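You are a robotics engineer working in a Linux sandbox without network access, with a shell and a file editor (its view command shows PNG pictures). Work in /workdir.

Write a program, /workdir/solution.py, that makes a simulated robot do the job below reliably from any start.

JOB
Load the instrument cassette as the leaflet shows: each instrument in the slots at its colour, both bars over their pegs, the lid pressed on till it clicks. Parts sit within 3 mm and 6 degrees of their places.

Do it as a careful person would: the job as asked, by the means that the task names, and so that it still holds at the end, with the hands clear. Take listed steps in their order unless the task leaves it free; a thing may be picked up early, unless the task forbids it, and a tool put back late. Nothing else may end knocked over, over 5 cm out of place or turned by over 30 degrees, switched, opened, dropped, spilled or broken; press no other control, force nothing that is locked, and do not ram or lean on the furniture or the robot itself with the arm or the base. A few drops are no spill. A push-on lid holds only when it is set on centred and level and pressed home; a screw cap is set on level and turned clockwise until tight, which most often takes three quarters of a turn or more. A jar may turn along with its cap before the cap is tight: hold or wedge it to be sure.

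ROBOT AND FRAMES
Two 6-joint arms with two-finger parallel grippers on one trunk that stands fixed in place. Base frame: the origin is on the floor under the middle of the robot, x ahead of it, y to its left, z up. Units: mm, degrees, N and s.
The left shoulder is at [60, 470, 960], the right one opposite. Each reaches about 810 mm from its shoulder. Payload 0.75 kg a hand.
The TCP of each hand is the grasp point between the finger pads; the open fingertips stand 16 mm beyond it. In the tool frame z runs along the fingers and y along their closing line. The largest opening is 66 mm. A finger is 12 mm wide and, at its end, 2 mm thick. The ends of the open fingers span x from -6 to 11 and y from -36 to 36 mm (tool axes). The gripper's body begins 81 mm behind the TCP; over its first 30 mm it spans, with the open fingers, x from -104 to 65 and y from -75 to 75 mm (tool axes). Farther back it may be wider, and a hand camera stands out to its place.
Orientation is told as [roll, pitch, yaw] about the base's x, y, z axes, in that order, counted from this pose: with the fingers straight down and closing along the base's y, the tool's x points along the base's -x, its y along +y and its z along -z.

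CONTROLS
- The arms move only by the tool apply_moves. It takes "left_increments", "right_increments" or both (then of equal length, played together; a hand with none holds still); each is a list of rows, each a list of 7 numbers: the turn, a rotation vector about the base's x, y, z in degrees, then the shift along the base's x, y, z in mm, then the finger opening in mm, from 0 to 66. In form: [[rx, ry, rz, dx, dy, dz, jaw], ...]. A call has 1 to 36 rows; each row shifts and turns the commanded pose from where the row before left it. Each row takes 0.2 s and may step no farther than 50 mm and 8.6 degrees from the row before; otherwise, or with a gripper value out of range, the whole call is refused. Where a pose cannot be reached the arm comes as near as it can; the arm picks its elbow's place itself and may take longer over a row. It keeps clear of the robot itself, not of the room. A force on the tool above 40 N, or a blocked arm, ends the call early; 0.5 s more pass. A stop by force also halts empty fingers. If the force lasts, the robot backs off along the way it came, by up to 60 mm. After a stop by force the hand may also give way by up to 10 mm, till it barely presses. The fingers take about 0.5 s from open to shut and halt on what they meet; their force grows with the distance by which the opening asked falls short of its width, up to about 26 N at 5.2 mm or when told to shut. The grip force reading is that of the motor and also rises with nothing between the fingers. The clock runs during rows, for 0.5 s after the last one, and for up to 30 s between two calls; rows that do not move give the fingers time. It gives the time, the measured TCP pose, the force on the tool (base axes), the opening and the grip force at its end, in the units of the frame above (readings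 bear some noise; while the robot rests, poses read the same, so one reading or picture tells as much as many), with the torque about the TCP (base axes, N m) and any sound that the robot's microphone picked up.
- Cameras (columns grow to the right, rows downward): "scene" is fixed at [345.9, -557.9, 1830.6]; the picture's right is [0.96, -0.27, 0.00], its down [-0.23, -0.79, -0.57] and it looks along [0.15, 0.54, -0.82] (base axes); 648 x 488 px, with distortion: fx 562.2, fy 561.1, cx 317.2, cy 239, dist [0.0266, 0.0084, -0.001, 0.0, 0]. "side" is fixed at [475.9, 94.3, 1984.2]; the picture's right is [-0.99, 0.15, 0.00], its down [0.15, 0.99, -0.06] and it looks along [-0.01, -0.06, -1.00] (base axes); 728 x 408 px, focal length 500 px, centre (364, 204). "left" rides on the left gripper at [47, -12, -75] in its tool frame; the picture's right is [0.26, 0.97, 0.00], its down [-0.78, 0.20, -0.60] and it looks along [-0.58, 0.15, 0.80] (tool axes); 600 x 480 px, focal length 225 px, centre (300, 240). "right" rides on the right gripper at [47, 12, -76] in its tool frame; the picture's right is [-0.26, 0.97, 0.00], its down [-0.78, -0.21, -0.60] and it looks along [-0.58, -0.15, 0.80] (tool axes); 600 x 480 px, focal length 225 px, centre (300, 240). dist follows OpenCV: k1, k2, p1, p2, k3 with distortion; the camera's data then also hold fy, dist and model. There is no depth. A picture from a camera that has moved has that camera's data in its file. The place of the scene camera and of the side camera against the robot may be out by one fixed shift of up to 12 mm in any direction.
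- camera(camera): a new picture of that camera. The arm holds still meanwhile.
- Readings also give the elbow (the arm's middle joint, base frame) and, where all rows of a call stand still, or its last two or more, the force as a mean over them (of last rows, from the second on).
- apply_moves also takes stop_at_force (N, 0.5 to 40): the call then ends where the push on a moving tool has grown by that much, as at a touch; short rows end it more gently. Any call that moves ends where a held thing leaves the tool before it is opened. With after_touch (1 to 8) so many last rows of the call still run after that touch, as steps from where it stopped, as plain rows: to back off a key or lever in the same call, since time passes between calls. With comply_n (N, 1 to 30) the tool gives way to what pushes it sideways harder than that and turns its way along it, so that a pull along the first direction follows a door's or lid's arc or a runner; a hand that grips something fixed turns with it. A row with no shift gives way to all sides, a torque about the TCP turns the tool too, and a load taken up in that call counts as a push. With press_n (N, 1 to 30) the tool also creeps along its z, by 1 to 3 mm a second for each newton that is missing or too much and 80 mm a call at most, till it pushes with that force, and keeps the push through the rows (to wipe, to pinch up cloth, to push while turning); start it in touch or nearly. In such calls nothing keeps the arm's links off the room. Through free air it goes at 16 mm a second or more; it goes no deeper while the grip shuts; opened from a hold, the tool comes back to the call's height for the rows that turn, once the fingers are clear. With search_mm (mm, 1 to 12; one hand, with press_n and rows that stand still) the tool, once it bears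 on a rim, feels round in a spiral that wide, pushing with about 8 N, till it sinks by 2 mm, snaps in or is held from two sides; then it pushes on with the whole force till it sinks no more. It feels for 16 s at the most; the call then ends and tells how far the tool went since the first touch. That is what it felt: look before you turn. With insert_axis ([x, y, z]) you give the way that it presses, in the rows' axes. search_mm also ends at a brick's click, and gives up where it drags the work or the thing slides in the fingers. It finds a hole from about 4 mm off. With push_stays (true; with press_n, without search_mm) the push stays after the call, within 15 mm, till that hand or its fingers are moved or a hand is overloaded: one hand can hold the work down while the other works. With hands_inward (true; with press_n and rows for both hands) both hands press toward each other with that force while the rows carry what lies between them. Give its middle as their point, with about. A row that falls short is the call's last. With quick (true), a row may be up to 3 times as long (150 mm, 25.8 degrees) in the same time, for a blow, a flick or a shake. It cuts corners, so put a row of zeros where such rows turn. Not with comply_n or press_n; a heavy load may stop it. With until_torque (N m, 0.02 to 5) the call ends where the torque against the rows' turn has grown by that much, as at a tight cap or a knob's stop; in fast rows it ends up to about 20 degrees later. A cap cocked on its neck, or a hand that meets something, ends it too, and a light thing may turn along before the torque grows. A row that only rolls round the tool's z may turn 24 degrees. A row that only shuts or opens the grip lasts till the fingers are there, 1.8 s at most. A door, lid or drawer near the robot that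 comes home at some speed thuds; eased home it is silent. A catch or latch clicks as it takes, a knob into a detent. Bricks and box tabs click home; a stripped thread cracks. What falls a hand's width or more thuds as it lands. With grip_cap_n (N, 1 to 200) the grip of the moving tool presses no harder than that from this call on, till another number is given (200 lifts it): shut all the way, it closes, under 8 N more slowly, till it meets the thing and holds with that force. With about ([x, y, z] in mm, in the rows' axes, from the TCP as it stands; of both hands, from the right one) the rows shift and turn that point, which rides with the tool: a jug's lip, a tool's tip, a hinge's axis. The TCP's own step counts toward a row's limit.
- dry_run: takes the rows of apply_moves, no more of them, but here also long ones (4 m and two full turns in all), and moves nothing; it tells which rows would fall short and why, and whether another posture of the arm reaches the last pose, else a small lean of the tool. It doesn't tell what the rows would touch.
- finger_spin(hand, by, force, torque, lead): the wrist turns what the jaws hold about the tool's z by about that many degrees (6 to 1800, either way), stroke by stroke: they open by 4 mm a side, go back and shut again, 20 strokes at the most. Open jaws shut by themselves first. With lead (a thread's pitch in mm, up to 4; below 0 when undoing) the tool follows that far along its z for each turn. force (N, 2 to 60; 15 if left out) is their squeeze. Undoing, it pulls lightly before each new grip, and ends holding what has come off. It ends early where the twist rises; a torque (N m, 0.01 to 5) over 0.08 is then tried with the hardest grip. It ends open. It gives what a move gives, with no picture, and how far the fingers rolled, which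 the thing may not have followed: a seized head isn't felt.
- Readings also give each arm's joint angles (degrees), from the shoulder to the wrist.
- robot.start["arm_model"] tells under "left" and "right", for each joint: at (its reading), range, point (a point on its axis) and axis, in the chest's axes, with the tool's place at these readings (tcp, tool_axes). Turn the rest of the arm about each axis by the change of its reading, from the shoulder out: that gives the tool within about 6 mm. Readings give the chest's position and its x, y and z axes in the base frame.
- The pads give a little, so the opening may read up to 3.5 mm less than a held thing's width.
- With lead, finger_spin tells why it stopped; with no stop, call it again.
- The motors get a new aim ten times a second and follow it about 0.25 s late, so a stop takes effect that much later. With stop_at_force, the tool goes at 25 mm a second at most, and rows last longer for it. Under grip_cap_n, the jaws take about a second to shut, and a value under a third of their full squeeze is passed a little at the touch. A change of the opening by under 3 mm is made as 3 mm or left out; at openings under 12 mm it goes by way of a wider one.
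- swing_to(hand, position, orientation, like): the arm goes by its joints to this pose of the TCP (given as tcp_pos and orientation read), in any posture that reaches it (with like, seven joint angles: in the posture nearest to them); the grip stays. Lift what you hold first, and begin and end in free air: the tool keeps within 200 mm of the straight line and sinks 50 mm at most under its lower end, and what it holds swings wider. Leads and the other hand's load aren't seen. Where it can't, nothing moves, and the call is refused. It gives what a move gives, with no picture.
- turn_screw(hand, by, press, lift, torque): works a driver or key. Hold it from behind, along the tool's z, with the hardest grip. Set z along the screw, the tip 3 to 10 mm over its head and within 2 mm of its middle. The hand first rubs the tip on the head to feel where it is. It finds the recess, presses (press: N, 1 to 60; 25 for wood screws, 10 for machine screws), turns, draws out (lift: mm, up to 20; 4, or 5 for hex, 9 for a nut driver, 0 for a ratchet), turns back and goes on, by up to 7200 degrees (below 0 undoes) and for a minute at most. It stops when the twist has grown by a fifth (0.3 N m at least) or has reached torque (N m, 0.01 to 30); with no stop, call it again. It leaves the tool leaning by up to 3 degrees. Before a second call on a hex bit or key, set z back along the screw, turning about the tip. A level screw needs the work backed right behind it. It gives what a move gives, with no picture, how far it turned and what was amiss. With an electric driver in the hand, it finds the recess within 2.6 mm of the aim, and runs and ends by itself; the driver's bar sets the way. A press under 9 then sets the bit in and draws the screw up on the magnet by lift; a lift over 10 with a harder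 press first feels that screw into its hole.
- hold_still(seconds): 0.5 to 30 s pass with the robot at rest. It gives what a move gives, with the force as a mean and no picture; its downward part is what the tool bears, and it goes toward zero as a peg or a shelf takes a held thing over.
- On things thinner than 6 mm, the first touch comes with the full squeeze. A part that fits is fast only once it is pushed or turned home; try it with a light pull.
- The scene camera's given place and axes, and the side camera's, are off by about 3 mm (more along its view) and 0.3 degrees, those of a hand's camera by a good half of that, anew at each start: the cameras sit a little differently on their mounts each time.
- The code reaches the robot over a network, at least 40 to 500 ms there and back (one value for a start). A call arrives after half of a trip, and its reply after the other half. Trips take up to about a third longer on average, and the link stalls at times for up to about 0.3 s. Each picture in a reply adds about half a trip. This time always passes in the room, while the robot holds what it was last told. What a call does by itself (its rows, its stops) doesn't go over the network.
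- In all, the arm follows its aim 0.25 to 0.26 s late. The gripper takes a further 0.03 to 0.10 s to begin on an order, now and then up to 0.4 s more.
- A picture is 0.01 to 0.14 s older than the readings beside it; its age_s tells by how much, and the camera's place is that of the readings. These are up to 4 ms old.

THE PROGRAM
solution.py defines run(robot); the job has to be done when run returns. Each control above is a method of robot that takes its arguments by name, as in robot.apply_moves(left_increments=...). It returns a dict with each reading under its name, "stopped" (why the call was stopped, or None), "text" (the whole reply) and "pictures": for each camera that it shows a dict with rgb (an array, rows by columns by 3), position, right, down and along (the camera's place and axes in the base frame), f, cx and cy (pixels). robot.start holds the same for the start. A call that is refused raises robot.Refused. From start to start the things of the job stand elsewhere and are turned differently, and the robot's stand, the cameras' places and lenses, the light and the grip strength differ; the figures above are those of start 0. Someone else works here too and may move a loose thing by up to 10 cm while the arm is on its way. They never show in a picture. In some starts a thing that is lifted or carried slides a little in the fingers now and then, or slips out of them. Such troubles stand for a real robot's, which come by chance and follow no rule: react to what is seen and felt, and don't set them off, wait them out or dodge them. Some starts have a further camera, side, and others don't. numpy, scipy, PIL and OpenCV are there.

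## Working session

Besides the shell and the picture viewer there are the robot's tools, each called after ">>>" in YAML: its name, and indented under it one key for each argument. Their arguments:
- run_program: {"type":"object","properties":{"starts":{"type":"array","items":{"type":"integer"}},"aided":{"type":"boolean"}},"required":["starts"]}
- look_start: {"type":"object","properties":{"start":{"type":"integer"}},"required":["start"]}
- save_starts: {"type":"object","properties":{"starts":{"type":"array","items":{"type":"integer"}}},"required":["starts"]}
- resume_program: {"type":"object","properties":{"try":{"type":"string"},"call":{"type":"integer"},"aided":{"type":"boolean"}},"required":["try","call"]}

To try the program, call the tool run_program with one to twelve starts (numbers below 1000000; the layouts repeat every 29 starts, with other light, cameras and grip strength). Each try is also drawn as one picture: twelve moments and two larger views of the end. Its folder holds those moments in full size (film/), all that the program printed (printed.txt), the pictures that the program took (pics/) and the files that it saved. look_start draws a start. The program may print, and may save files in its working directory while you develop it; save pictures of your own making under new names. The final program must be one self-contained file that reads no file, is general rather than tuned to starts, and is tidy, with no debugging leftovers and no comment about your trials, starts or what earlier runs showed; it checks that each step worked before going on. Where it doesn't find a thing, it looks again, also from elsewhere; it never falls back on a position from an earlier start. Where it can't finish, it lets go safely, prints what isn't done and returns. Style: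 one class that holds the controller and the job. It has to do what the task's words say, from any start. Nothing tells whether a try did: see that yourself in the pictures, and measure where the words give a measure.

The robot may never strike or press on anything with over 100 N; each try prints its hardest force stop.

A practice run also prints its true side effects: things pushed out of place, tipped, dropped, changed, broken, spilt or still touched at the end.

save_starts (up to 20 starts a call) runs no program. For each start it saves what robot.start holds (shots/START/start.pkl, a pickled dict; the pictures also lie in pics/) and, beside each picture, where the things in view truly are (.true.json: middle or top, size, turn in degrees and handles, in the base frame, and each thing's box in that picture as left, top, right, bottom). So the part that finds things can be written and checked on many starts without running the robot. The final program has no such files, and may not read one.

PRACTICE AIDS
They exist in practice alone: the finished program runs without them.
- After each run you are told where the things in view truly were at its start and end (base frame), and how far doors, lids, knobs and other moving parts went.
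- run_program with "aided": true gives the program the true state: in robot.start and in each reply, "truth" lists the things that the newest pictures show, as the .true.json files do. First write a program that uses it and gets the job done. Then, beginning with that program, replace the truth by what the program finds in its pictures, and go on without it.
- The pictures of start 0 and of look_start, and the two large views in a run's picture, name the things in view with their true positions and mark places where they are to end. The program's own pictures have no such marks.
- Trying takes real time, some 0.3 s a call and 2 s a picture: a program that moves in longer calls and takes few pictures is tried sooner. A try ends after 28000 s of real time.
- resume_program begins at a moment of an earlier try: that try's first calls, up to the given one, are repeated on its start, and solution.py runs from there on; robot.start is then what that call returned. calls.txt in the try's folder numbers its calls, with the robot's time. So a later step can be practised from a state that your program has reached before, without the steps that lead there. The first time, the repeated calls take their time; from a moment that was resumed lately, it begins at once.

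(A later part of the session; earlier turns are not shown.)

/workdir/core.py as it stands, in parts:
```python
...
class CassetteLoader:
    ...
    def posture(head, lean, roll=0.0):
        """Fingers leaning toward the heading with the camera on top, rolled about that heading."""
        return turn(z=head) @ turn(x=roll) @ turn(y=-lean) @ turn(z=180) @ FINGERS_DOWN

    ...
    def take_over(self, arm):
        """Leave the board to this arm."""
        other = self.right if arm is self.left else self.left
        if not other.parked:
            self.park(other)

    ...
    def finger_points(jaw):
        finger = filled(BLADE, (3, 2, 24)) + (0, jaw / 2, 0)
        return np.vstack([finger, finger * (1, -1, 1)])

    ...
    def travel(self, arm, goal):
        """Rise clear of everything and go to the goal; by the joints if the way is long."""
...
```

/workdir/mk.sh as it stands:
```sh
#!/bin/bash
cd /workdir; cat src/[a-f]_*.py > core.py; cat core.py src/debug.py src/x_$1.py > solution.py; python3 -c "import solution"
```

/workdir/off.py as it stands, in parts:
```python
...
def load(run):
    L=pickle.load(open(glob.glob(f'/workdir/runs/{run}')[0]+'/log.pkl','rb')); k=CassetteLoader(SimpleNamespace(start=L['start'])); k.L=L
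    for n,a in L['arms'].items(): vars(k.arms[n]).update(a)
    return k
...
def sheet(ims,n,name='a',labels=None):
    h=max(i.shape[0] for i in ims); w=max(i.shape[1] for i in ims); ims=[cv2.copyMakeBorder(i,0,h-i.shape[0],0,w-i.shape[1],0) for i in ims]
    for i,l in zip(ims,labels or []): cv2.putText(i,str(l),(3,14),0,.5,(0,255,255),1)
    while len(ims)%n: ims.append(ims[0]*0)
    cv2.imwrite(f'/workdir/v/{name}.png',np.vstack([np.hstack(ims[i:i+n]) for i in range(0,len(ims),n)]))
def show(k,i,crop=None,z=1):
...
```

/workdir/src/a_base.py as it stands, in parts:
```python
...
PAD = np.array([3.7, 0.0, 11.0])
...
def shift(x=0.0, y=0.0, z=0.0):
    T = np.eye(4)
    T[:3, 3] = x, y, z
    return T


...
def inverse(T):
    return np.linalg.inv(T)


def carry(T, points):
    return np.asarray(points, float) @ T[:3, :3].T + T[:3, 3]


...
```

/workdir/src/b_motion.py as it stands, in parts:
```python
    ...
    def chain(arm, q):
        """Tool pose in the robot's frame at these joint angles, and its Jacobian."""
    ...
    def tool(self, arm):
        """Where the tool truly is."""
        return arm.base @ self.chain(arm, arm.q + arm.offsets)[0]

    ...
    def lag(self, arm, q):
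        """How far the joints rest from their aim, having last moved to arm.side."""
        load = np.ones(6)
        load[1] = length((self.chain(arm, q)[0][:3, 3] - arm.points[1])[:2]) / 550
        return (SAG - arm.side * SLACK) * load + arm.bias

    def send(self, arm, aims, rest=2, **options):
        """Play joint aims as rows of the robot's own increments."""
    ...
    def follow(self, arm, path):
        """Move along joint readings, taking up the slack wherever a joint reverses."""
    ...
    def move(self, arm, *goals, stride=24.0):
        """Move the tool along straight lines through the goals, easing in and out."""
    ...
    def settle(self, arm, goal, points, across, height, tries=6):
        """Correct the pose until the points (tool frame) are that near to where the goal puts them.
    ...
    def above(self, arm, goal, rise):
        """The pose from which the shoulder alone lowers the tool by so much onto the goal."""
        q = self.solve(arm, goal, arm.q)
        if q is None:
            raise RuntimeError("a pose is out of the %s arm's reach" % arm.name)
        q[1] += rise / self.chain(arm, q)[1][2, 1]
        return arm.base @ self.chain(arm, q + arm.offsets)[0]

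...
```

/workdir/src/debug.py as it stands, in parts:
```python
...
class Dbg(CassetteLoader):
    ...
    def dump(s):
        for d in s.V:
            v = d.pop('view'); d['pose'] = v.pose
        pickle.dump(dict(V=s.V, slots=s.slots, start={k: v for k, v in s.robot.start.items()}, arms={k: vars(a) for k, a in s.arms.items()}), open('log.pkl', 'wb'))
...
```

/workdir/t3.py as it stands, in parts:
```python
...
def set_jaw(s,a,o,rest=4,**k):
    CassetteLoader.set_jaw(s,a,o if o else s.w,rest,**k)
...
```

```bash
cd /workdir && grep -v "floor v" runs/018_start0/log.txt | cut -c1-210 | sed -n '10,200p'
```

```text
 37    spot v12 second bar [145.6  -7.    8.2  -0.   -0.  -90.1] ((287, 271, 300, 0.74), array([-0.19,  0.03]))
 37    spot v12 lid False None
 44    spot v13 lid [ -29.5 -250.7   10.6    1.9   -2.   -86.9] (20, 214, 230, 10, 10)
 44 PLAN green instrument left z [ 0.5   0.   -0.87] y [-0. -1. -0.] off 0.0 jaw 19.0 goal [ 0.  12.5 13.   0.   0.   0. ] 0.1
 51    spot v14 green instrument [  0.6 126.5   9.6   0.   -0.    0.1] ((260, 252, 300, 1.62), array([ 0.4 , -0.03]))
 53    spot v15 green instrument [  1.  126.5  11.3   0.    0.   -0. ] ((293, 242, 300, 1.2), array([-0.05, -0.16]))
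 55    settle True 1 [-2.8 -0.5 -3.6 -2.8 -0.5 -3.6] -> [-0.6  0.8 -1.7 -0.6  0.7 -2.1] F [2.5, -2.5, -0.2]
 57    lower -0.5 2 [ 0.7  0.2 -0.1  0.7  0.1 -0.8] F [-0.3, 0.4, 1.3]
 58    jaw 0 9.2 26.1
 61    hand v16 True change [-0.24 -0.21  1.48 -0.   -0.    0.32] at [-0.3 12.6 59.6 -0.1 -0.3  0.2] w 9.2 ((225, 188, 238, -0.91), array([-1.3 , -0.3 ,  0.84,  0.07, -1.27]))
 64    hand v17 True change [ 0.23 -0.07  0.29 -0.   -0.    0.03] at [ 1.3 10.2 30.7 -1.3  1.1  0.1] w 9.2 ((215, 196, 233, -0.99), array([-0.32, -0.13, -0.09, -0.01, -0.58]))
 68    settle True 4 [ 1.  -1.8  5.8  1.  -1.9  5.2] -> [-0.4 -0.1  1.1 -0.4 -0.2  0.9] F [1.4, -3.1, 0.2]
 70    lower -0.0 2 [-0.4  0.1  0.  -0.4 -0.2 -0.1] F [-3.0, 1.9, 1.4]
 71    jaw 16.6 16.5 0.0
 74    spot v18 green instrument [-1.2 12.1 10.4  0.   0.   0.1] ((290, 223, 300, 0.08), array([ 0.14, -0.44]))
 74 LOADED green instrument [ 1.2 -2.6  0.1] calls 44 74 pics 5
 74 PLAN red instrument left z [ 0.5   0.   -0.87] y [-0. -1. -0.] off 0.0 jaw 23.0 goal [ 0.  37.5 13.   0.   0.   0. ] 0.1
 77    spot v19 red instrument [  0.1 281.2   9.4   0.    0.    0.1] ((282, 260, 300, 1.67), array([ 0.32, -0.14]))
 79    spot v20 red instrument [  0.5 281.5  10.7   0.    0.    0.1] ((288, 252, 300, 1.55), array([ 0.1 , -0.64]))
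 83    settle True 3 [ 0.2  1.8 -0.9  0.2  1.7 -1. ] -> [-0.9 -0.  -0.8 -0.8 -0.  -1.3] F [2.1, -0.7, -0.6]
 85    lower 0.6 2 [ 0.1 -0.7  1.   0.1 -0.9  0.2] F [0.5, 0.4, 0.9]
 86    jaw 0 9.6 25.6
 89    hand v21 True change [-0.26 -0.39  0.98  0.   -0.    0.  ] at [ 1.1 37.9 56.4 -0.1  0.   0.4] w 9.6 ((231, 166, 238, -0.5), array([-0.78, -0.36,  1.01,  0.05, -1.01]))
 92    hand v22 True change [ 0.86 -0.13  1.04  0.   -0.    0.01] at [ 1.  36.  27.  -1.3  0.8 -0. ] w 9.6 ((224, 170, 239, -0.3), array([ 0.33, -0.18,  0.63,  0.15, -0.54]))
 94    settle True 2 [ 0.7 -1.1  1.8  0.7 -1.1  1.7] -> [-0.2  0.   0.4 -0.2  0.2  0.4] F [-1.1, 1.1, 0.2]
 96    lower -0.0 2 [ 0.6 -0.1  0.1  0.6 -0.1 -0.1] F [-0.1, 0.2, 0.2]
 97    jaw 16.6 16.5 0.1
100    spot v23 red instrument [-0.3 37.3 11.3  0.   0.  -0. ] ((294, 220, 300, 0.09), array([0.13, 0.06]))
100 LOADED red instrument [ 0.4 -1.7  0. ] calls 74 100 pics 5
100 PLAN blue instrument left z [ 0.5   0.   -0.87] y [-0. -1. -0.] off 0.0 jaw 23.0 goal [ 0.  62.5 13.   0.   0.   0. ] 0.1
103    spot v24 blue instrument [  0.3 188.3  10.8   0.    0.    0.1] ((297, 271, 300, 1.3), array([ 0.36, -0.37]))
105    spot v25 blue instrument [  0.3 188.3  10.9   0.    0.   -0.1] ((285, 252, 300, 0.93), array([ 0.16, -0.69]))
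106    settle True 0 [ 0.3  0.4 -0.6  0.3  0.4 -0.6] -> [ 0.3  0.4 -0.6  0.3  0.4 -0.6] F [-0.3, 0.9, -0.2]
107    lower -1.4 1 [-0.6  0.3 -1.4 -0.6  0.4 -1.5] F [-0.9, 0.4, 0.7]
108    jaw 0 9.6 26.2
111    hand v26 True change [ 0.46 -0.15  0.42  0.   -0.    0.18] at [ 2.2 63.1 59.3  0.1  0.1  0.4] w 9.6 ((231, 178, 241, -0.44), array([-0.08, -0.2 ,  0.13,  0.05, -0.8 ]))
114    hand v27 True change [ 0.53 -0.13  0.73 -0.   -0.   -0.  ] at [ 0.1 60.8 26.9 -1.2  0.7 -0.3] w 9.6 ((222, 178, 242, -0.66), array([-0.03, -0.19,  0.29, -0.03, -0.71]))
116    settle True 2 [-0.2 -1.4  1.6 -0.2 -1.1  1.7] -> [ 0.1  0.2 -0.8  0.1  0.2 -1.1] F [1.6, -1.0, 0.4]
117    lower 0.9 1 [-0.2  0.5  1.2 -0.2  0.1  0.7] F [-1.5, 1.9, 0.2]
118    jaw 16.6 16.5 0.1
121    spot v28 blue instrument [-0.8 62.1 10.9  0.   0.  -0. ] ((292, 241, 300, 0.05), array([ 0.08, -0.18]))
121 LOADED blue instrument [ 0.9 -2.1  0. ] calls 100 121 pics 5
121 PLAN orange instrument left z [ 0.71  0.   -0.71] y [-0. -1. -0.] off 0.0 jaw 23.0 goal [  0.  -62.5  13.    0.    0.    0. ] 0.2
124    spot v29 orange instrument [  0.7 219.3   9.8  -0.    0.   -0.1] ((259, 246, 300, 1.63), array([ 0.04, -0.32]))
126    spot v30 orange instrument [  0.8 219.7  10.3  -0.    0.   -0. ] ((281, 252, 300, 1.47), array([-0.04, -0.62]))
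127    settle True 0 [ 0.3  0.1 -0.2  0.3  0.  -0.2] -> [ 0.3  0.1 -0.2  0.3  0.  -0.2] F [-0.1, -1.0, 1.3]
128    lower -1.4 1 [ 0.4  0.3 -1.5  0.4  0.2 -1.4] F [-0.6, 0.5, 2.1]
129    jaw 0 9.6 26.5
132    hand v31 True change [-0.59 -0.81 -0.25  0.   -0.   -0.  ] at [  2.1 -62.6  54.    0.1   0.2   0.2] w 9.6 ((219, 138, 243, 0.47), array([-0.99, -0.71,  0.12,  0.22, -1.84]))
135    hand v32 True change [-0.04  0.18  1.04 -0.   -0.   -0.15] at [  0.3 -61.3  28.4  -1.1   0.5  -0.2] w 9.6 ((231, 143, 241, 0.16), array([-0.47,  0.19,  1.16, -0.17, -1.75]))
136    settle True 1 [0.1 1.6 3.2 0.1 1.7 3.2] -> [ 0.5 -0.3 -0.5  0.5 -0.3 -0.4] F [0.1, 1.9, -0.5]
138    lower 7.1 2 [ 1.6 -1.6  7.5  1.6 -2.   6.8] F [-3.8, 6.1, 7.3]
140    hand v33 True change [ 0.32  0.22  0.46 -0.   -0.    0.01] at [  0.4 -62.8  26.7  -0.9   0.2   0.3] w 9.6 ((230, 138, 241, 0.08), array([-0.27,  0.19,  0.39, -0.17, -1.32]))
140    settle True 0 [ 0.2  0.3  1.4  0.2 -0.   1.7] -> [ 0.2  0.3  1.4  0.2 -0.   1.7] F [1.9, -3.2, -1.9]
142    lower 8.5 2 [ 1.5 -1.   8.9  1.5 -0.6  8.2] F [0.6, -0.3, 7.4]
145    lower 0.3 1 [-0.7  0.2  0.3] F [0.5, -1.1, 1.1]
146    jaw 16.6 16.5 0.1
150    spot v34 orange instrument [ -0.3 218.3   7.2   0.   -0.    0. ] ((193, 193, 300, 1.22), array([-0.07, -0.06]))
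150 PLAN orange instrument left z [ 0.59 -0.08 -0.8 ] y [-0.   -0.99  0.1 ] off 0.0 jaw 23.9 goal [  0.  -62.5  13.    0.    0.    0. ] 0.1
153    spot v35 orange instrument [  0.2 219.1   9.5   0.   -0.    0. ] ((142, 140, 300, 1.29), array([ 0.06, -0.16]))
155    spot v36 orange instrument [  0.3 219.3  10.3  -0.    0.    0. ] ((276, 244, 300, 1.53), array([-0.42, -0.77]))
156    settle True 0 [-0.6 -0.6 -0.4 -0.6 -0.5 -0.3] -> [-0.6 -0.6 -0.4 -0.6 -0.5 -0.3] F [0.3, -0.1, 1.2]
157    lower -0.9 1 [-1.   1.1 -1.  -1.   0.9 -0.9] F [-0.2, -0.1, 1.3]
158    jaw 0 9.2 25.9
161    hand v37 True change [-0.73 -0.32  1.45 -0.   -0.    0.06] at [ -1.7 -58.8  55.7   0.1  -0.1   0.4] w 9.6 ((236, 172, 241, -0.03), array([-1.69, -0.34,  1.34, -0.34, -1.87]))
164    hand v38 True change [ 0.23  0.17  0.51 -0.   -0.    0.11] at [  0.3 -62.8  24.5  -0.8   0.5  -0. ] w 9.6 ((234, 164, 243, -0.22), array([-0.36,  0.1 ,  0.31, -0.23, -1.13]))
164    settle True 0 [ 0.1  0.1 -0.7  0.1  0.1 -0.7] -> [ 0.1  0.1 -0.7  0.1  0.1 -0.7] F [5.0, -7.2, 0.8]
167    lower 1.4 3 [2.4 0.8 1.8 2.4 0.2 1.1] F [1.8, -1.0, 4.9]
168    jaw 16.6 16.5 0.1
171    spot v39 orange instrument [  2.  -63.   10.4   0.   -0.   -0.2] ((288, 246, 300, 0.65), array([0.15, 0.07]))
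171 LOADED orange instrument [ 2.1 -2.6  0.2] calls 121 171 pics 11
171 PLAN purple instrument left z [ 0.59  0.   -0.81] y [-0. -1. -0.] off 0.0 jaw 23.0 goal [  0.  -37.5  13.    0.    0.    0. ] 1.9
174    spot v40 purple instrument [  0.6 157.3   9.2   0.    0.    0. ] ((266, 246, 300, 1.64), array([ 0.4 , -0.27]))
176    spot v41 purple instrument [  0.4 157.7  10.8   0.    0.    0.1] ((292, 262, 300, 1.41), array([ 0.44, -0.53]))
183    settle False 6 [-1.4 -1.5 -1.4 -1.4 -1.4 -1.4] -> [0.3 1.  1.4 0.4 1.  0.8] F [1.7, -0.4, -0.6]
184    lower -1.3 1 [ 0.2  2.8 -1.   0.2  2.6 -1.5] F [-1.7, 1.8, 0.3]
185    jaw 0 9.6 25.8
188    hand v42 True change [-0.08 -0.53  0.78  0.   -0.   -0.1 ] at [  0.7 -38.8  52.1  -0.1  -0.2   0.1] w 9.6 ((233, 180, 240, -0.43), array([-0.6 , -0.51,  0.77,  0.03, -1.26]))
191    hand v43 True change [ 0.2   0.02  0.51  0.   -0.   -0.16] at [ -0.2 -38.4  29.2  -1.1   0.6  -0.1] w 9.6 ((226, 171, 238, -0.42), array([-0.23, -0.05,  0.1 ,  0.1 , -0.71]))
194    settle True 3 [-0.4 -0.6  4.  -0.4 -0.4  3.9] -> [-0.2  0.7  0.4 -0.2  0.7  0. ] F [4.1, -4.8, -1.2]
196    lower -0.9 2 [-0.8  0.1 -0.7 -0.8  0.3 -1.1] F [-1.6, 1.3, 1.3]
197    jaw 16.6 16.5 0.1
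200    spot v44 purple instrument [ -1.4 -37.6  11.1   0.    0.   -0.2] ((242, 211, 300, -0.02), array([ 0.33, -0.07]))
200 LOADED purple instrument [ 1.4 -1.9  0.2] calls 171 200 pics 5
200 PLAN yellow instrument left z [ 0.5   0.   -0.87] y [-0. -1. -0.] off 0.0 jaw 23.0 goal [  0.  -12.5  13.    0.    0.    0. ] 0.0
203    spot v45 yellow instrument [  0.5 250.6   9.5   0.    0.    0. ] ((265, 242, 300, 1.65), array([ 0.36, -0.28]))
205    spot v46 yellow instrument [  0.3 251.   11.5   0.    0.    0. ] ((295, 262, 300, 1.42), array([ 0.12, -0.49]))
206    settle True 0 [ 0.6 -0.6 -1.   0.6 -0.6 -0.9] -> [ 0.6 -0.6 -1.   0.6 -0.6 -0.9] F [-0.2, -0.9, 0.8]
207    lower -0.9 1 [-0.1  0.5 -0.9 -0.1  0.5 -0.9] F [-0.8, 0.3, 1.2]
208    jaw 0 9.6 26.4
211    hand v47 True change [ 0.27 -0.53  0.23  0.   -0.    0.08] at [  1.1 -12.2  55.5  -0.1   0.1   0.4] w 9.6 ((229, 166, 237, -0.35), array([-0.36, -0.52,  0.28,  0.04, -1.22]))
214    hand v48 True change [ 0.43 -0.    0.45  0.   -0.    0.05] at [  0.9 -12.   26.9  -0.8   0.5   0.1] w 9.6 ((224, 170, 241, -0.03), array([ 0.09, -0.03,  0.2 ,  0.29, -0.39]))
215    settle True 1 [0.7 1.  1.6 0.7 0.9 1.7] -> [-0.3  0.5  1.  -0.3  0.2  1.4] F [2.6, -3.0, -0.4]
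216    lower -0.4 1 [-1.4 -0.3 -0.5 -1.4 -0.4 -0.2] F [-3.1, 4.1, 0.3]
217    jaw 16.6 16.5 0.1
220    spot v49 yellow instrument [ -2.6 -13.1  10.2  -0.    0.   -0. ] ((293, 233, 300, 0.54), array([-0.12, -0.53]))
220 PLAN yellow instrument left z [ 0.5   0.   -0.87] y [-0. -1. -0.] off 0.0 jaw 16.0 goal [  0.  -12.5  13.    0.    0.    0. ] 0.1
223    spot v50 yellow instrument [ -2.3 -13.1  10.5  -0.    0.   -0. ] ((296, 236, 300, 0.61), array([-0.09, -0.22]))
225    spot v51 yellow instrument [ -2.5 -13.   11.1   0.    0.   -0. ] ((300, 210, 300, 0.33), array([ 0.28, -0.94]))
226    settle True 0 [-0.  -0.8 -2.1 -0.  -0.7 -2.3] -> [-0.  -0.8 -2.1 -0.  -0.7 -2.3] F [3.5, -4.9, 0.3]
227    lower -0.1 1 [-0.7  1.  -0.  -0.7  0.9 -0.2] F [-1.6, 3.7, 0.4]
228    jaw 0 9.6 26.5
231    hand v52 True change [ 0.37 -0.69  0.98  0.   -0.   -0.02] at [ -1.7 -15.1  59.2  -0.2  -0.1  -0. ] w 9.6 ((229, 136, 241, 0.36), array([-0.16, -0.7 ,  0.83,  0.16, -0.89]))
234    hand v53 True change [-0.   -0.11 -0.14  0.   -0.   -0.08] at [  1.5 -11.5  27.2  -1.    0.5   0.3] w 9.6 ((231, 175, 243, 0.23), array([-0.55, -0.13, -0.3 ,  0.22, -0.98]))
235    settle True 1 [1.2 1.6 1.9 1.2 1.3 2. ] -> [-0.3 -0.3  1.  -0.3 -0.1  1.3] F [2.7, -2.8, -0.9]
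236    lower -1.2 1 [-1.4 -0.2 -1.5 -1.4  0.1 -0.9] F [-2.8, 3.8, -0.6]
237    jaw 16.6 16.5 0.0
240    spot v54 yellow instrument [ -1.8 -12.8  10.5   0.    0.   -0.1] ((277, 235, 300, 0.35), array([ 0.03, -0.35]))
240 LOADED yellow instrument [ 1.8 -2.5  0.1] calls 200 240 pics 10
240 PLAN first bar left z [ 0.59  0.   -0.81] y [-0. -1. -0.] off 20.0 jaw 26.0 goal [ 34.    0.   23.5   0.    0.  -90. ] 0.1
246    spot v55 first bar [145.2 192.8   9.4   0.    0.  -89.9] ((258, 199, 300, 1.27), array([1.08, 0.48]))
248    spot v56 first bar [145.  192.9   9.6   0.    0.  -89.9] ((300, 248, 300, 1.3), array([1.37, 0.01]))
251    settle True 2 [-2.1  0.1 -3.6 -2.3  0.1 -3.6] -> [ 0.1 -0.8 -0.1  0.2 -0.8 -0.3] F [4.9, -1.6, -1.2]
253    lower -0.2 2 [-0.6 -0.8 -0.1 -0.4 -0.8 -0.2] F [-3.7, 1.5, -0.3]
254    jaw 0 12.9 26.4
257    hand v57 True change [-0.15  0.12  0.69 -0.    0.   -0.06] at [ 37.4   1.1  57.    0.5   0.2 -89.8] w 12.9 ((254, 179, 261, 0.42), array([ 0.34,  0.09,  0.67, -0.31,  0.38]))
260    hand v58 True change [-0.13 -0.09 -0.14 -0.    0.    0.01] at [ 31.9  -1.2  37.6   0.7   0.8 -90.6] w 12.9 ((257, 181, 260, 0.07), array([ 0.11, -0.09, -0.18, -0.21,  0.17]))
262    settle True 2 [-3.1 -1.   1.8 -1.5 -1.1  1.5] -> [0.4 0.3 0.9 0.1 0.3 1.1] F [5.1, -3.1, 0.3]
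263    lower -0.5 1 [-0.3  0.3 -0.2  0.2  0.3 -0.9] F [-4.0, 2.1, -0.2]
264    jaw 19.9 19.8 0.1
267    spot v59 first bar [ 33.7   0.4  24.    0.   -0.  -90. ] ((292, 215, 300, 0.81), array([0.18, 0.5 ]))
267 LOADED first bar [0.5 0.5 0. ] calls 240 267 pics 5
267 PLAN second bar left z [ 0.64  0.17 -0.75] y [ 0.14 -0.98 -0.1 ] off -66.0 jaw 28.1 goal [-34.    0.   23.5   0.    0.  -90. ] 0.4
270    spot v60 second bar [145.1  -7.5   8.   -0.   -0.  -90. ] ((225, 192, 300, 1.38), array([-0.01,  1.29]))
272    spot v61 second bar [145.1  -7.3  12.7   0.    0.  -90. ] ((219, 193, 220, 0.83), array([ 0.02, -0.95]))
275    settle True 2 [ -1.8   1.6 -10.8  -2.    1.6 -10.7] -> [ 0.5  0.1 -0.5  0.4  0.1 -1.1] F [3.9, -0.4, -1.1]
277    lower -1.2 2 [-0.9 -0.6 -0.9 -0.6 -0.6 -1.6] F [-2.2, 2.2, 0.0]
278    jaw 0 12.9 25.8
281    hand v62 True change [ 0.26  1.6  -0.2   0.    0.    0.51] at [-33.9   3.3  52.7   0.4  -0.1 -89.1] w 12.9 ((155, 103, 157, 0.06), array([ 0.26,  1.61, -0.23, -0.01,  0.25]))
284    hand v63 True change [-0.11  0.   -0.04 -0.    0.    0.16] at [-32.6  -0.3  39.4   1.5   0.9 -89.9] w 12.9 ((155, 115, 156, -0.13), array([-0.1 , -0.  , -0.05, -0.09,  0.07]))
294    settle True 10 [ 1.3 -0.1  2.4  0.9 -0.1  2.1] -> [-0.1 -0.4  1.  -0.1 -0.4  0.8] F [1.9, -1.5, -0.5]
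297    lower 1.4 3 [ 0.3 -0.5  1.9  0.3 -0.5  0.9] F [-2.4, 2.7, 5.7]
298    jaw 19.9 20.1 0.0
301    spot v64 second bar [-33.7  -0.1  27.3   0.    0.  -90.1] ((261, 197, 264, 0.16), array([0.01, 0.01]))
301 LOADED second bar [0.3 3.8 0.1] calls 267 301 pics 5
301 PLAN lid right z [-0.59  0.   -0.81] y [ 0.  1. -0.] off 0.0 jaw 27.0 goal [ -10.4  -10.8   47.5    0.     0.  -118.8] 0.6
305    spot v65 lid [ -30.3 -250.5   10.7    2.    -2.   -86.8] (24, 140, 154, 10, 10)
307    spot v66 lid [ -30.5 -250.7   10.7    2.    -2.   -86.8] (26, 141, 155, 10, 10)
308    settle True 0 [ 0.7  0.4 -0.2  0.5  0.4 -0.1] -> [ 0.7  0.4 -0.2  0.5  0.4 -0.1] F [-1.1, 0.5, 0.7]
309    lower -0.1 1 [-0.9  1.1 -0.1 -1.2  1.1 -0. ] F [-0.1, -0.3, 1.8]
310    jaw 0 15.5 25.7
313    hand v67 True change [-0.23 -0.26 -0.11 -0.14  0.07 -0.33] at [ -13.5  -11.8   69.1   -0.6   -0.  -118.8] w 15.5 (27, 128, 145, 7, 9)
316    hand v68 True change [ 0.   -0.    0.    0.02  0.    0.02] at [ -11.5   -8.6   62.     0.    -1.1 -118.5] w 15.5 (27, 128, 145, 7, 9)
324    settle True 8 [-0.6  2.1 -1.5 -1.4  2.5 -2.2] -> [-0.2  0.4  0.3 -0.2  0.4 -0.3] F [3.9, 3.6, -3.2]
327    lower 0.2 3 [-0.5 -0.1  0.2  0.7 -0.7  0.1] F [-3.5, -4.0, 0.8]
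328    jaw 22.5 22.4 0.0
331    spot v69 lid [ -10.4  -12.1   48.9   -1.4    1.7 -119.1] (18, 140, 162, 10, 10)
331 PLAN lid left z [ 0.66  0.08 -0.75] y [-0.   -0.99 -0.1 ] off 0.0 jaw 27.9 goal [  0.    0.   42.5   0.    0.  -90. ] 0.0
335    spot v70 lid [ -10.3  -12.7   49.2   -1.4    1.6 -119.3] (24, 137, 153, 10, 10)
337    spot v71 lid [ -10.3  -12.6   49.2   -1.3    1.6 -119.2] (25, 137, 152, 10, 10)
339    settle True 1 [-0.7 -0.9 -4.1 -0.5 -1.  -4.2] -> [ 0.   0.5 -0.9 -0.1  0.5 -0.6] F [4.6, -2.9, 0.4]
340    lower -1.8 1 [-1.3  1.  -2.  -1.3  1.  -1.7] F [-5.3, 3.9, -0.2]
341    jaw 0 16.8 25.9
344    hand v72 True change [ 1.04 -0.11  0.3  -1.06 -0.72 -0.41] at [  0.7   1.6  63.3  -1.1   0.2 -90.3] w 15.5 (30, 134, 149, 9, 9)
347    hand v73 True change [-0.    0.   -0.    0.06 -0.    0.01] at [  0.2   0.7  61.    1.5   1.1 -89.6] w 15.5 (28, 133, 149, 9, 9)
349    settle True 2 [ 0.9  0.6  2.4 -0.3  0.5  2. ] -> [-0.5  0.2  0.8 -0.1  0.2  0.4] F [-0.4, 0.2, -0.4]
352    lower 1.4 3 [ 0.2  0.   2.2 -0.5  0.   0.7] F [-2.1, 1.4, 2.2]
353     push [-0.5, 2.9, 11.1] [-0.05, 0.18, -0.04] [ -0.2  -0.3  45.4   0.3   0.5 -89.8] None
354     push [0.0, 1.8, 16.4] [-0.03, 0.09, -0.01] [ -0.2  -0.3  45.3   0.2   0.6 -89.7] None
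355     push [2.2, -0.4, 19.3] [-0.23, 0.0, 0.02] [ -0.2  -0.2  45.2   0.2   0.6 -89.7] None
356    !! 356 None | ['heard: snap']
356     push [1.4, -0.5, 20.8] [-0.26, 0.02, 0.01] [  0.1   0.4  44.6   0.1   0.6 -89.6] snap
357     push [5.9, -3.4, 27.6] [-0.12, 0.23, -0.11] [  0.    0.6  42.4  -0.    0.6 -89.4] None
358     push [-4.2, 3.6, 2.3] [0.0, 0.17, 0.02] [ -0.2   0.2  42.2  -0.3   0.1 -89.7] None
359    jaw 22.5 22.8 0.2
362    spot v74 lid [ -0.4  -0.1  44.2   0.   -0.  -89.6] (21, 139, 159, 10, 10)
362 LOADED lid [0.4 1.7 0.4] calls 301 362 pics 10
```

```bash
cd /workdir && cat > u6.py <<'EOF'
from off import *
k=load('018_start0'); 
d=k.L['V'][33]; T=d['tools']['left']; C=d['cassette']; held=d['held']
print(inverse(C)@T, held)
for dz in (0,-5,-13.5):
    t=shift(z=dz)@inverse(C)@T
    f=carry(t,k.finger_points(d['width']))
    near=f[(np.abs(f[:,0]+34)<5)]
    print(dz,'near comb', near[near[:,2].argsort()[:6]].round(1).tolist())
    b=carry(t,k.body); print('  body low',b[b[:,2].argsort()[:3]].round(0).tolist())
    print('  peg in tool', carry(inverse(t),[(-34,-79,27.5)]), 'rim', carry(inverse(t),[(-91,-62,32.5),(-60,-93,32.5),(-91,-93,32.5)]))
sheet([show(k,i) for i in (32,33,38,39)],2)
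EOF
python3 u6.py; python3 -c "
import json;d=json.load(open('shots/0/pics/000_scene.true.json'));print(d.keys());print(d['things'][0]); print({k:v for k,v in d.items() if k!='things'})"
```

```text
[[  0.7    0.01   0.71  -9.17]
 [  0.02  -1.    -0.01 -62.39]
 [  0.71   0.02  -0.7   28.35]
 [  0.     0.     0.     1.  ]] [[ 0.71  0.    0.71  4.94]
 [ 0.   -1.    0.    0.63]
 [ 0.71  0.   -0.71  8.08]
 [ 0.    0.    0.    1.  ]]
0 near comb [[-31.8, -43.4, 35.0], [-31.7, -53.7, 35.1], [-31.6, -71.2, 35.4], [-31.5, -81.5, 35.5], [-34.6, -42.4, 36.6], [-34.5, -53.4, 36.7]]
  body low [[-151.0, -42.0, 22.0], [-151.0, -50.0, 22.0], [-151.0, -59.0, 22.0]]
  peg in tool [[-18.36  16.41 -16.94]] rim [[-54.7   -0.95 -61.  ]
 [-33.36  30.28 -38.84]
 [-55.19  30.05 -60.84]]
-5 near comb [[-31.8, -43.4, 30.0], [-31.7, -53.7, 30.1], [-31.6, -71.2, 30.4], [-31.5, -81.5, 30.5], [-34.6, -42.4, 31.6], [-34.5, -53.4, 31.7]]
  body low [[-151.0, -42.0, 17.0], [-151.0, -50.0, 17.0], [-151.0, -59.0, 17.0]]
  peg in tool [[-14.81  16.48 -20.46]] rim [[-51.15  -0.87 -64.52]
 [-29.81  30.36 -42.36]
 [-51.65  30.13 -64.36]]
-13.5 near comb [[-31.8, -43.4, 21.5], [-31.7, -53.7, 21.6], [-31.6, -71.2, 21.9], [-31.5, -81.5, 22.0], [-34.6, -42.4, 23.1], [-34.5, -53.4, 23.2]]
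  body low [[-151.0, -42.0, 8.0], [-151.0, -50.0, 8.0], [-151.0, -59.0, 9.0]]
  peg in tool [[ -8.78  16.61 -26.45]] rim [[-45.12  -0.74 -70.51]
 [-23.78  30.49 -48.35]
 [-45.62  30.25 -70.35]]
dict_keys(['time_s', 'things'])
{'name': 'blue mirror', 'centre': [486.0, 236.0, 925.0], 'size': [20.0, 138.0, 11.0], 'yaw': -86.0, 'tilt': 9, 'foot_top_z': [918.0, 932.0], 'box': [248, 157, 311, 178]}
{'time_s': 0.0}
```

View /workdir/v/a.png

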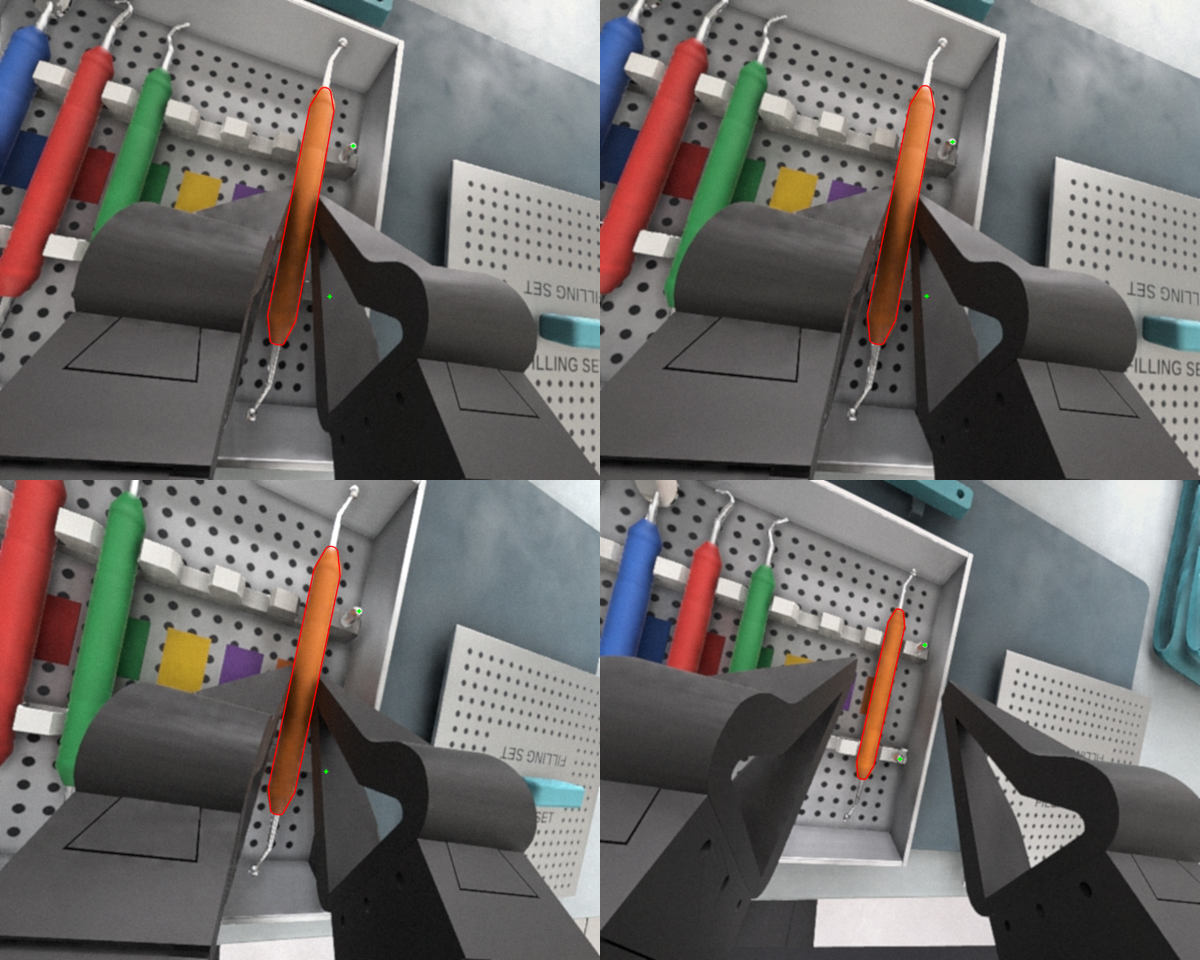

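```bash
cd /workdir && grep -E "lower|settle|LOADED|push|spot.*(green|red|lid)" runs/018_start5/log.txt | cut -c1-150 | sed -n '3,120p'
```

```text
 36    spot v11 lid False None
 39    spot v12 lid False None
 46    spot v13 lid [  20.1 -220.9   12.7   -0.    -0.   -90. ] (21, 234, 246, 10, 10)
 53    spot v14 green instrument [  0.1 126.3  10.8   0.    0.    0.1] ((294, 259, 300, 1.04), array([ 0.39, -0.17]))
 55    spot v15 green instrument [  0.6 126.4  12.6   0.    0.   -0. ] ((296, 231, 300, 0.52), array([-0.06, -0.84]))
 56    settle True 0 [ 0.5 -0.6 -2.5  0.5 -0.6 -2.6] -> [ 0.5 -0.6 -2.5  0.5 -0.6 -2.6] F [0.8, -0.9, 0.6]
 57    lower 0.1 1 [ 0.5  0.6  0.3  0.5  0.6 -0.1] F [0.2, -0.3, 1.3]
 64    settle True 0 [0.1 0.1 1.4 0.1 0.2 1.3] -> [0.1 0.1 1.4 0.1 0.2 1.3] F [0.7, 0.9, 1.5]
 65    lower 0.4 1 [-2.2  0.5  0.5 -2.2  0.8  0.3] F [-2.1, 1.6, 3.6]
 69    spot v18 green instrument [-2.8 12.6 11.4  0.   0.  -0. ] ((289, 221, 300, -0.13), array([ 0.17, -0.25]))
 72    spot v19 green instrument [-2.9 12.6 11.4  0.   0.   0.1] ((280, 230, 300, -0.11), array([ 0.11, -0.  ]))
 74    spot v20 green instrument [-2.9 12.8 11.9  0.   0.   0.1] ((299, 229, 300, -0.23), array([ 0.45, -0.35]))
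 76    settle True 1 [ 1.  -1.7  0.9  1.  -1.8  0.8] -> [ 0.1  0.4 -0.7  0.1  0.6 -0.6] F [0.0, 0.0, 0.6]
 77    lower -0.8 1 [-1.5  1.  -0.9 -1.5  1.3 -0.8] F [0.4, 1.4, 0.7]
 85    settle True 1 [1.8 0.8 2.7 1.8 0.4 2.3] -> [-0.1 -0.7  0.8 -0.1 -0.6  1.1] F [1.0, -0.3, 0.8]
 86    lower 0.0 1 [-0.2  0.  -0.2 -0.2  0.3  0.3] F [-0.8, 0.9, 1.8]
 90    spot v23 green instrument [-1.2 12.  11.3  0.   0.   0. ] ((298, 221, 300, -0.02), array([ 0.17, -0.35]))
 90 LOADED green instrument [ 1.3 -1.7  0. ] calls 46 90 pics 10
 93    spot v24 red instrument [  0.1 281.    9.7   0.    0.    0. ] ((297, 276, 300, 1.29), array([ 0.27, -0.21]))
 95    spot v25 red instrument [  0.3 281.2  11.1   0.    0.   -0. ] ((300, 263, 300, 1.11), array([ 0.09, -0.55]))
 98    settle True 2 [ 1.4  0.4 -0.8  1.4  0.4 -1. ] -> [ 0.6 -0.7  1.6  0.7 -0.5  1. ] F [4.0, -0.7, 0.8]
 99    lower -1.4 1 [ 0.7 -0.2 -1.2  0.7 -0.3 -1.7] F [-0.1, -0.8, 1.3]
107    settle True 1 [ 0.7 -0.2  3.7  0.7 -0.2  3.3] -> [-0.3  0.1 -0.6 -0.3  0.3 -0.4] F [0.8, -1.3, 0.6]
108    lower 0.5 1 [-1.8  0.2  0.4 -1.8  0.9  0.6] F [0.4, 0.3, 1.4]
112    spot v28 red instrument [-2.9 38.  11.7  0.   0.  -0.2] ((293, 231, 300, 0.02), array([ 0.07, -0.44]))
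115    spot v29 red instrument [-3.  37.9 11.6  0.   0.  -0.1] ((287, 221, 300, 0.09), array([ 0.05, -0.24]))
117    spot v30 red instrument [-2.8 37.9 12.1  0.   0.  -0.2] ((300, 218, 300, -0.13), array([ 0.33, -0.74]))
119    settle True 1 [ 0.6 -1.6  0.3  0.6 -1.8  0.2] -> [-0.5  0.7 -1.2 -0.5  0.6 -1.1] F [-0.1, 0.2, 0.6]
120    lower 0.3 1 [-0.6  0.3  0.2 -0.6  0.6  0.3] F [1.0, -0.3, 0.9]
127    settle True 0 [-0.2 -0.6  1.8 -0.2 -0.3  1.8] -> [-0.2 -0.6  1.8 -0.2 -0.3  1.8] F [1.4, -0.4, 1.6]
128    lower -0.1 1 [ 0.1  0.1  0.   0.1  0.1 -0.1] F [0.4, 0.4, 1.7]
132    spot v33 red instrument [-0.6 37.1 11.2  0.   0.  -0.2] ((300, 222, 300, 0.24), array([ 0.04, -0.24]))
132 LOADED red instrument [ 0.7 -1.8  0.2] calls 90 132 pics 10
140    settle True 2 [ 1.   0.3  0.1  1.   0.1 -0.1] -> [-0.2 -0.6 -0.3 -0.2 -0.4 -0.2] F [3.4, -1.8, 0.6]
141    lower -0.0 1 [-0.6 -0.1 -0.1 -0.6  0.1  0.1] F [-0.8, 0.7, 0.2]
148    settle True 0 [0.  0.3 2.3 0.1 0.  2.2] -> [0.  0.3 2.3 0.1 0.  2.2] F [0.8, 0.1, 1.3]
149    lower 0.7 1 [0.8 0.9 1.  0.8 0.7 0.4] F [-0.9, 0.7, 3.7]
153 LOADED blue instrument [ 0.3 -1.5  0. ] calls 132 153 pics 5
159    settle True 0 [ 0.7 -0.1 -1.7  0.7 -0.  -1.6] -> [ 0.7 -0.1 -1.7  0.7 -0.  -1.6] F [0.9, -1.0, 1.5]
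160    lower -1.9 1 [ 1.1  0.7 -1.9  1.1  0.7 -2. ] F [0.1, -0.1, 1.3]
177    settle False 10 [ 1.2 -1.   2.8  1.2 -1.2  2.8] -> [-1.  -0.5 -0.5 -1.  -0.4 -0.3] F [-2.0, 3.4, -0.6]
179    lower 2.9 2 [ 0.4 -1.   3.1  0.4 -0.7  2.6] F [-3.0, 3.5, 4.8]
183 LOADED orange instrument [ 0.3 -1.4  0.1] calls 153 183 pics 5
190    settle True 1 [ 1.5  0.7 -1.5  1.5  0.5 -1.5] -> [-0.2  0.6 -3.1 -0.2  0.3 -2.8] F [-0.2, -0.5, 0.9]
191    lower -0.7 1 [-0.  -0.1 -0.8 -0.  -0.2 -0.6] F [0.0, -1.2, 0.5]
198    settle True 0 [-0.7 -0.   2.5 -0.7  0.1  2.4] -> [-0.7 -0.   2.5 -0.7  0.1  2.4] F [1.3, -0.9, 1.2]
199    lower 0.1 1 [-0.2  0.3  0.2 -0.2  0.1 -0.1] F [-0.5, -0.3, 1.3]
203 LOADED purple instrument [ 0.9 -1.5  0.1] calls 183 203 pics 5
210    settle True 1 [ 0.7 -0.9 -0.4  0.7 -1.  -0.5] -> [-0.9  0.1 -2.2 -0.9  0.  -2. ] F [0.2, -0.9, 0.6]
211    lower -1.2 1 [-2.1 -0.1 -1.2 -2.1 -0.1 -1.1] F [-0.6, 0.4, 1.1]
223    settle True 5 [ 0.9 -2.2  5.6  0.9 -2.5  5.1] -> [-0.6 -0.  -1.1 -0.6 -0.2 -1. ] F [2.1, -2.5, -0.8]
226    lower -0.4 3 [ 0.5  0.3 -0.2  0.5 -0.1 -0.6] F [-2.1, 3.4, 4.9]
230 LOADED yellow instrument [ 0.4 -1.8  0.1] calls 203 230 pics 5
239    settle True 0 [ 0.   0.3 -2.6  0.2  0.3 -2.6] -> [ 0.   0.3 -2.6  0.2  0.3 -2.6] F [2.1, -0.4, 1.5]
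241    lower 0.5 2 [ 1.4 -0.2  0.6  1.4 -0.2  0.5] F [1.2, -0.3, 1.7]
258    settle False 10 [-0.9 -0.4  0.3 -0.5 -0.4  0.7] -> [ 0.3 -1.4  1.3  0.6 -1.4  0.5] F [2.7, -2.0, -0.4]
259    lower -0.7 1 [-0.2 -1.  -0.4  0.3 -1.  -1.1] F [-1.9, 2.8, 1.8]
263 LOADED first bar [0.5 0.3 0.3] calls 230 263 pics 5
270    settle True 1 [ 2.2 -1.1  0.7  2.2 -1.1  0.6] -> [-0.1 -0.4 -1.8 -0.2 -0.4 -1.6] F [0.5, 0.4, 0.3]
271    lower -2.5 1 [-1.8  0.3 -2.6 -1.9  0.3 -2.4] F [-4.1, 1.6, 0.2]
279    settle True 1 [-0.7 -0.5  3.9  0.  -0.5  4.5] -> [ 0.1  0.1 -1.6  0.5  0.1 -0. ] F [-0.2, 0.3, 1.1]
281    lower 1.0 2 [-0.3 -0.7  1.  -0.4 -0.7  0.9] F [0.9, 0.1, 2.4]
285 LOADED second bar [0.2 0.3 0. ] calls 263 285 pics 5
289    spot v64 lid [  20.  -221.    12.3   -0.    -0.1  -90. ] (23, 133, 150, 10, 10)
291    spot v65 lid [  19.9 -221.1   12.5    0.    -0.1  -90. ] (26, 140, 154, 10, 10)
292    settle True 0 [ 0.3  0.3 -1.8  0.3  0.3 -1.9] -> [ 0.3  0.3 -1.8  0.3  0.3 -1.9] F [6.0, 2.5, -0.8]
293    lower -1.8 1 [-2.1  0.7 -1.7 -2.1  0.7 -1.8] F [-2.4, -1.3, 0.6]
302    settle True 2 [-0.5  1.3  0.3  0.3  0.8 -0.3] -> [ 0.1 -0.4 -0.5  0.4 -0.5 -0.6] F [2.7, 1.9, -3.5]
304    lower 2.5 2 [ 0.7  0.3  1.8  1.2 -0.1  3.2] F [0.3, 0.7, -0.6]
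308    spot v68 lid [  -9.    -9.9   48.7   -1.2    1.8 -122.3] (18, 134, 155, 10, 10)
312    spot v69 lid [  -8.8  -10.7   48.8   -1.2    1.7 -122.4] (23, 139, 158, 10, 10)
314    spot v70 lid [  -8.8  -10.8   48.6   -1.2    1.8 -122.4] (24, 140, 157, 10, 10)
316    settle True 1 [ 0.7 -1.3 -1.   0.8 -1.3 -1. ] -> [-0.2  0.5 -1.7 -0.2  0.4 -1.5] F [3.4, -1.5, -0.5]
318    lower -2.6 2 [-1.6  2.5 -2.8 -1.6  2.6 -2.5] F [-5.4, 2.8, -0.1]
326    settle True 1 [-1.8 -0.1  1.8 -0.5 -0.1  1.3] -> [ 0.3 -0.2  2.5 -0.4 -0.2  1.4] F [3.6, -1.6, -2.8]
329    lower 1.0 3 [ 0.8  0.3  1.3 -0.3  0.3  0.7] F [-1.4, 0.8, 1.6]
330     push [-2.3, 0.3, 12.4] [-0.05, -0.11, 0.03] [  0.6   0.1  45.3   0.1   0.3 -89.4] None
331     push [0.0, 0.5, 13.7] [-0.06, -0.21, 0.01] [  0.5   0.1  45.2   0.    0.4 -89.4] None
332     push [-1.0, 0.8, 17.3] [-0.26, -0.28, 0.06] [  0.5   0.5  45.2  -0.2   0.2 -89.5] None
333     push [0.5, -0.3, 20.6] [-0.24, -0.21, 0.07] [  0.5   0.4  45.1  -0.2   0.2 -89.5] None
334     push [3.2, -2.1, 26.5] [-0.13, -0.11, -0.06] [  0.8   0.4  44.   -0.1   0.3 -89.4] snap
335     push [5.0, -4.1, 26.7] [-0.29, -0.11, -0.01] [  0.6   0.5  43.8  -0.2   0.3 -89.4] None
336     push [-1.8, 0.7, 3.4] [0.06, -0.1, 0.03] [  0.5   0.2  43.8  -0.3   0.4 -89.3] None
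340    spot v73 lid [  0.5   0.4  44.1  -0.   -0.  -89.5] (22, 149, 166, 10, 10)
340 LOADED lid [0.6 1.6 0.5] calls 285 340 pics 10
```

```bash
cd /workdir && ls runs/018_start5/*.pkl && cat > src/x_low.py <<'EOF'
RESUME = ('018_start5', 46)
def body(k):
    a = k.left; k.take_over(a); k.set_jaw(a, 20); rng = np.random.default_rng(0); R = []
    G0 = shift(-9, 0, 75) @ k.posture(0, 30)
    k.travel(a, G0)
    def rec(tag):
        R.append((tag, a.q.copy(), a.aim.copy(), a.side.copy(), carry(k.tool(a), PAD), k.reply['left_wrist_force'], k.reply['left_moment']))
    for i in range(24):
        G = shift(*rng.uniform(-40, 40, 2), 0) @ G0
        k.move(a, shift(*rng.uniform(-3, 3, 2), 25) @ G)
        k.move(a, k.above(a, G, 14)); rec('move')
        pts = PAD + np.outer((34, -34), inverse(G)[:3, 0])
        if i % 2: k.settle(a, k.above(a, G, 12), pts, 0.6, 2.5, tries=4); rec('settle')
        k.send(a, [], rest=3); rec('wait')
        if i % 4 >= 2:
            a.side = a.side * (np.arange(6) == 1); k.send(a, [a.q - k.lag(a, a.q)], rest=3); rec('relax')
        step = np.eye(6)[1] * -11 / k.chain(a, a.q)[1][2, 1]
        k.follow(a, np.linspace(a.q, a.q + step, 6)[1:]); rec('lower')
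    pickle.dump(R, open('low.pkl', 'wb'))
EOF
./mk.sh low
```

```text
runs/018_start5/ck_132.pkl
runs/018_start5/ck_153.pkl
runs/018_start5/ck_183.pkl
runs/018_start5/ck_203.pkl
runs/018_start5/ck_230.pkl
runs/018_start5/ck_263.pkl
runs/018_start5/ck_285.pkl
runs/018_start5/ck_46.pkl
runs/018_start5/ck_90.pkl
runs/018_start5/log.pkl
```

>>> resume_program:
  try: "018_start5"
  call: 46
  aided: true

```text
start 5: the program ran to its end; ended at 359 s after 143 calls; force stops 0; side effects: none; picture: runs/019_start5/film.png
truly, at the start (base frame, mm): blue mirror middle [432.0, 302.0, 925.0], turned -78.0 degrees; red explorer middle [398.0, 390.0, 925.0], turned -78.0 degrees; green scaler middle [431.0, 239.0, 925.0], turned -78.0 degrees; yellow excavator middle [405.0, 360.0, 925.0], turned -78.0 degrees; purple plugger middle [425.0, 269.0, 925.0], turned -78.0 degrees; orange burnisher middle [411.0, 329.0, 925.0], turned -78.0 degrees; retaining bar middle [559.0, 334.0, 921.0], turned -78.0 degrees; retaining bar middle [602.0, 139.0, 921.0], turned -78.0 degrees; cassette lid middle [526.0, -97.0, 922.0], turned -78.0 degrees; instrument cassette middle [459.0, 115.0, 927.0], turned -78.0 degrees; instrument board middle [500.0, 112.0, 914.0], turned -78.0 degrees; rumpled scrub top middle [609.0, 629.0, 944.0], its own corners (two of the hem, then the upper outer ends) [[637.0, 539.0, 903.0], [588.0, 635.0, 902.0], [752.0, 578.0, 912.0], [566.0, 549.0, 901.0]], the middle of its top edge [617.0, 744.0, 905.0], 12% lying open
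truly, at the end (base frame, mm): blue mirror middle [432.0, 302.0, 925.0], turned -78.0 degrees; red explorer middle [398.0, 390.0, 925.0], turned -78.0 degrees; green scaler middle [431.0, 239.0, 925.0], turned -78.0 degrees; yellow excavator middle [405.0, 360.0, 925.0], turned -78.0 degrees; purple plugger middle [425.0, 269.0, 925.0], turned -78.0 degrees; orange burnisher middle [411.0, 329.0, 925.0], turned -78.0 degrees; retaining bar middle [559.0, 334.0, 921.0], turned -78.0 degrees; retaining bar middle [602.0, 139.0, 921.0], turned -78.0 degrees; cassette lid middle [526.0, -97.0, 922.0], turned -78.0 degrees; instrument cassette middle [459.0, 115.0, 927.0], turned -78.0 degrees; instrument board middle [500.0, 112.0, 914.0], turned -78.0 degrees; leaflet middle [770.0, 98.0, 1033.0], turned -77.0 degrees
```

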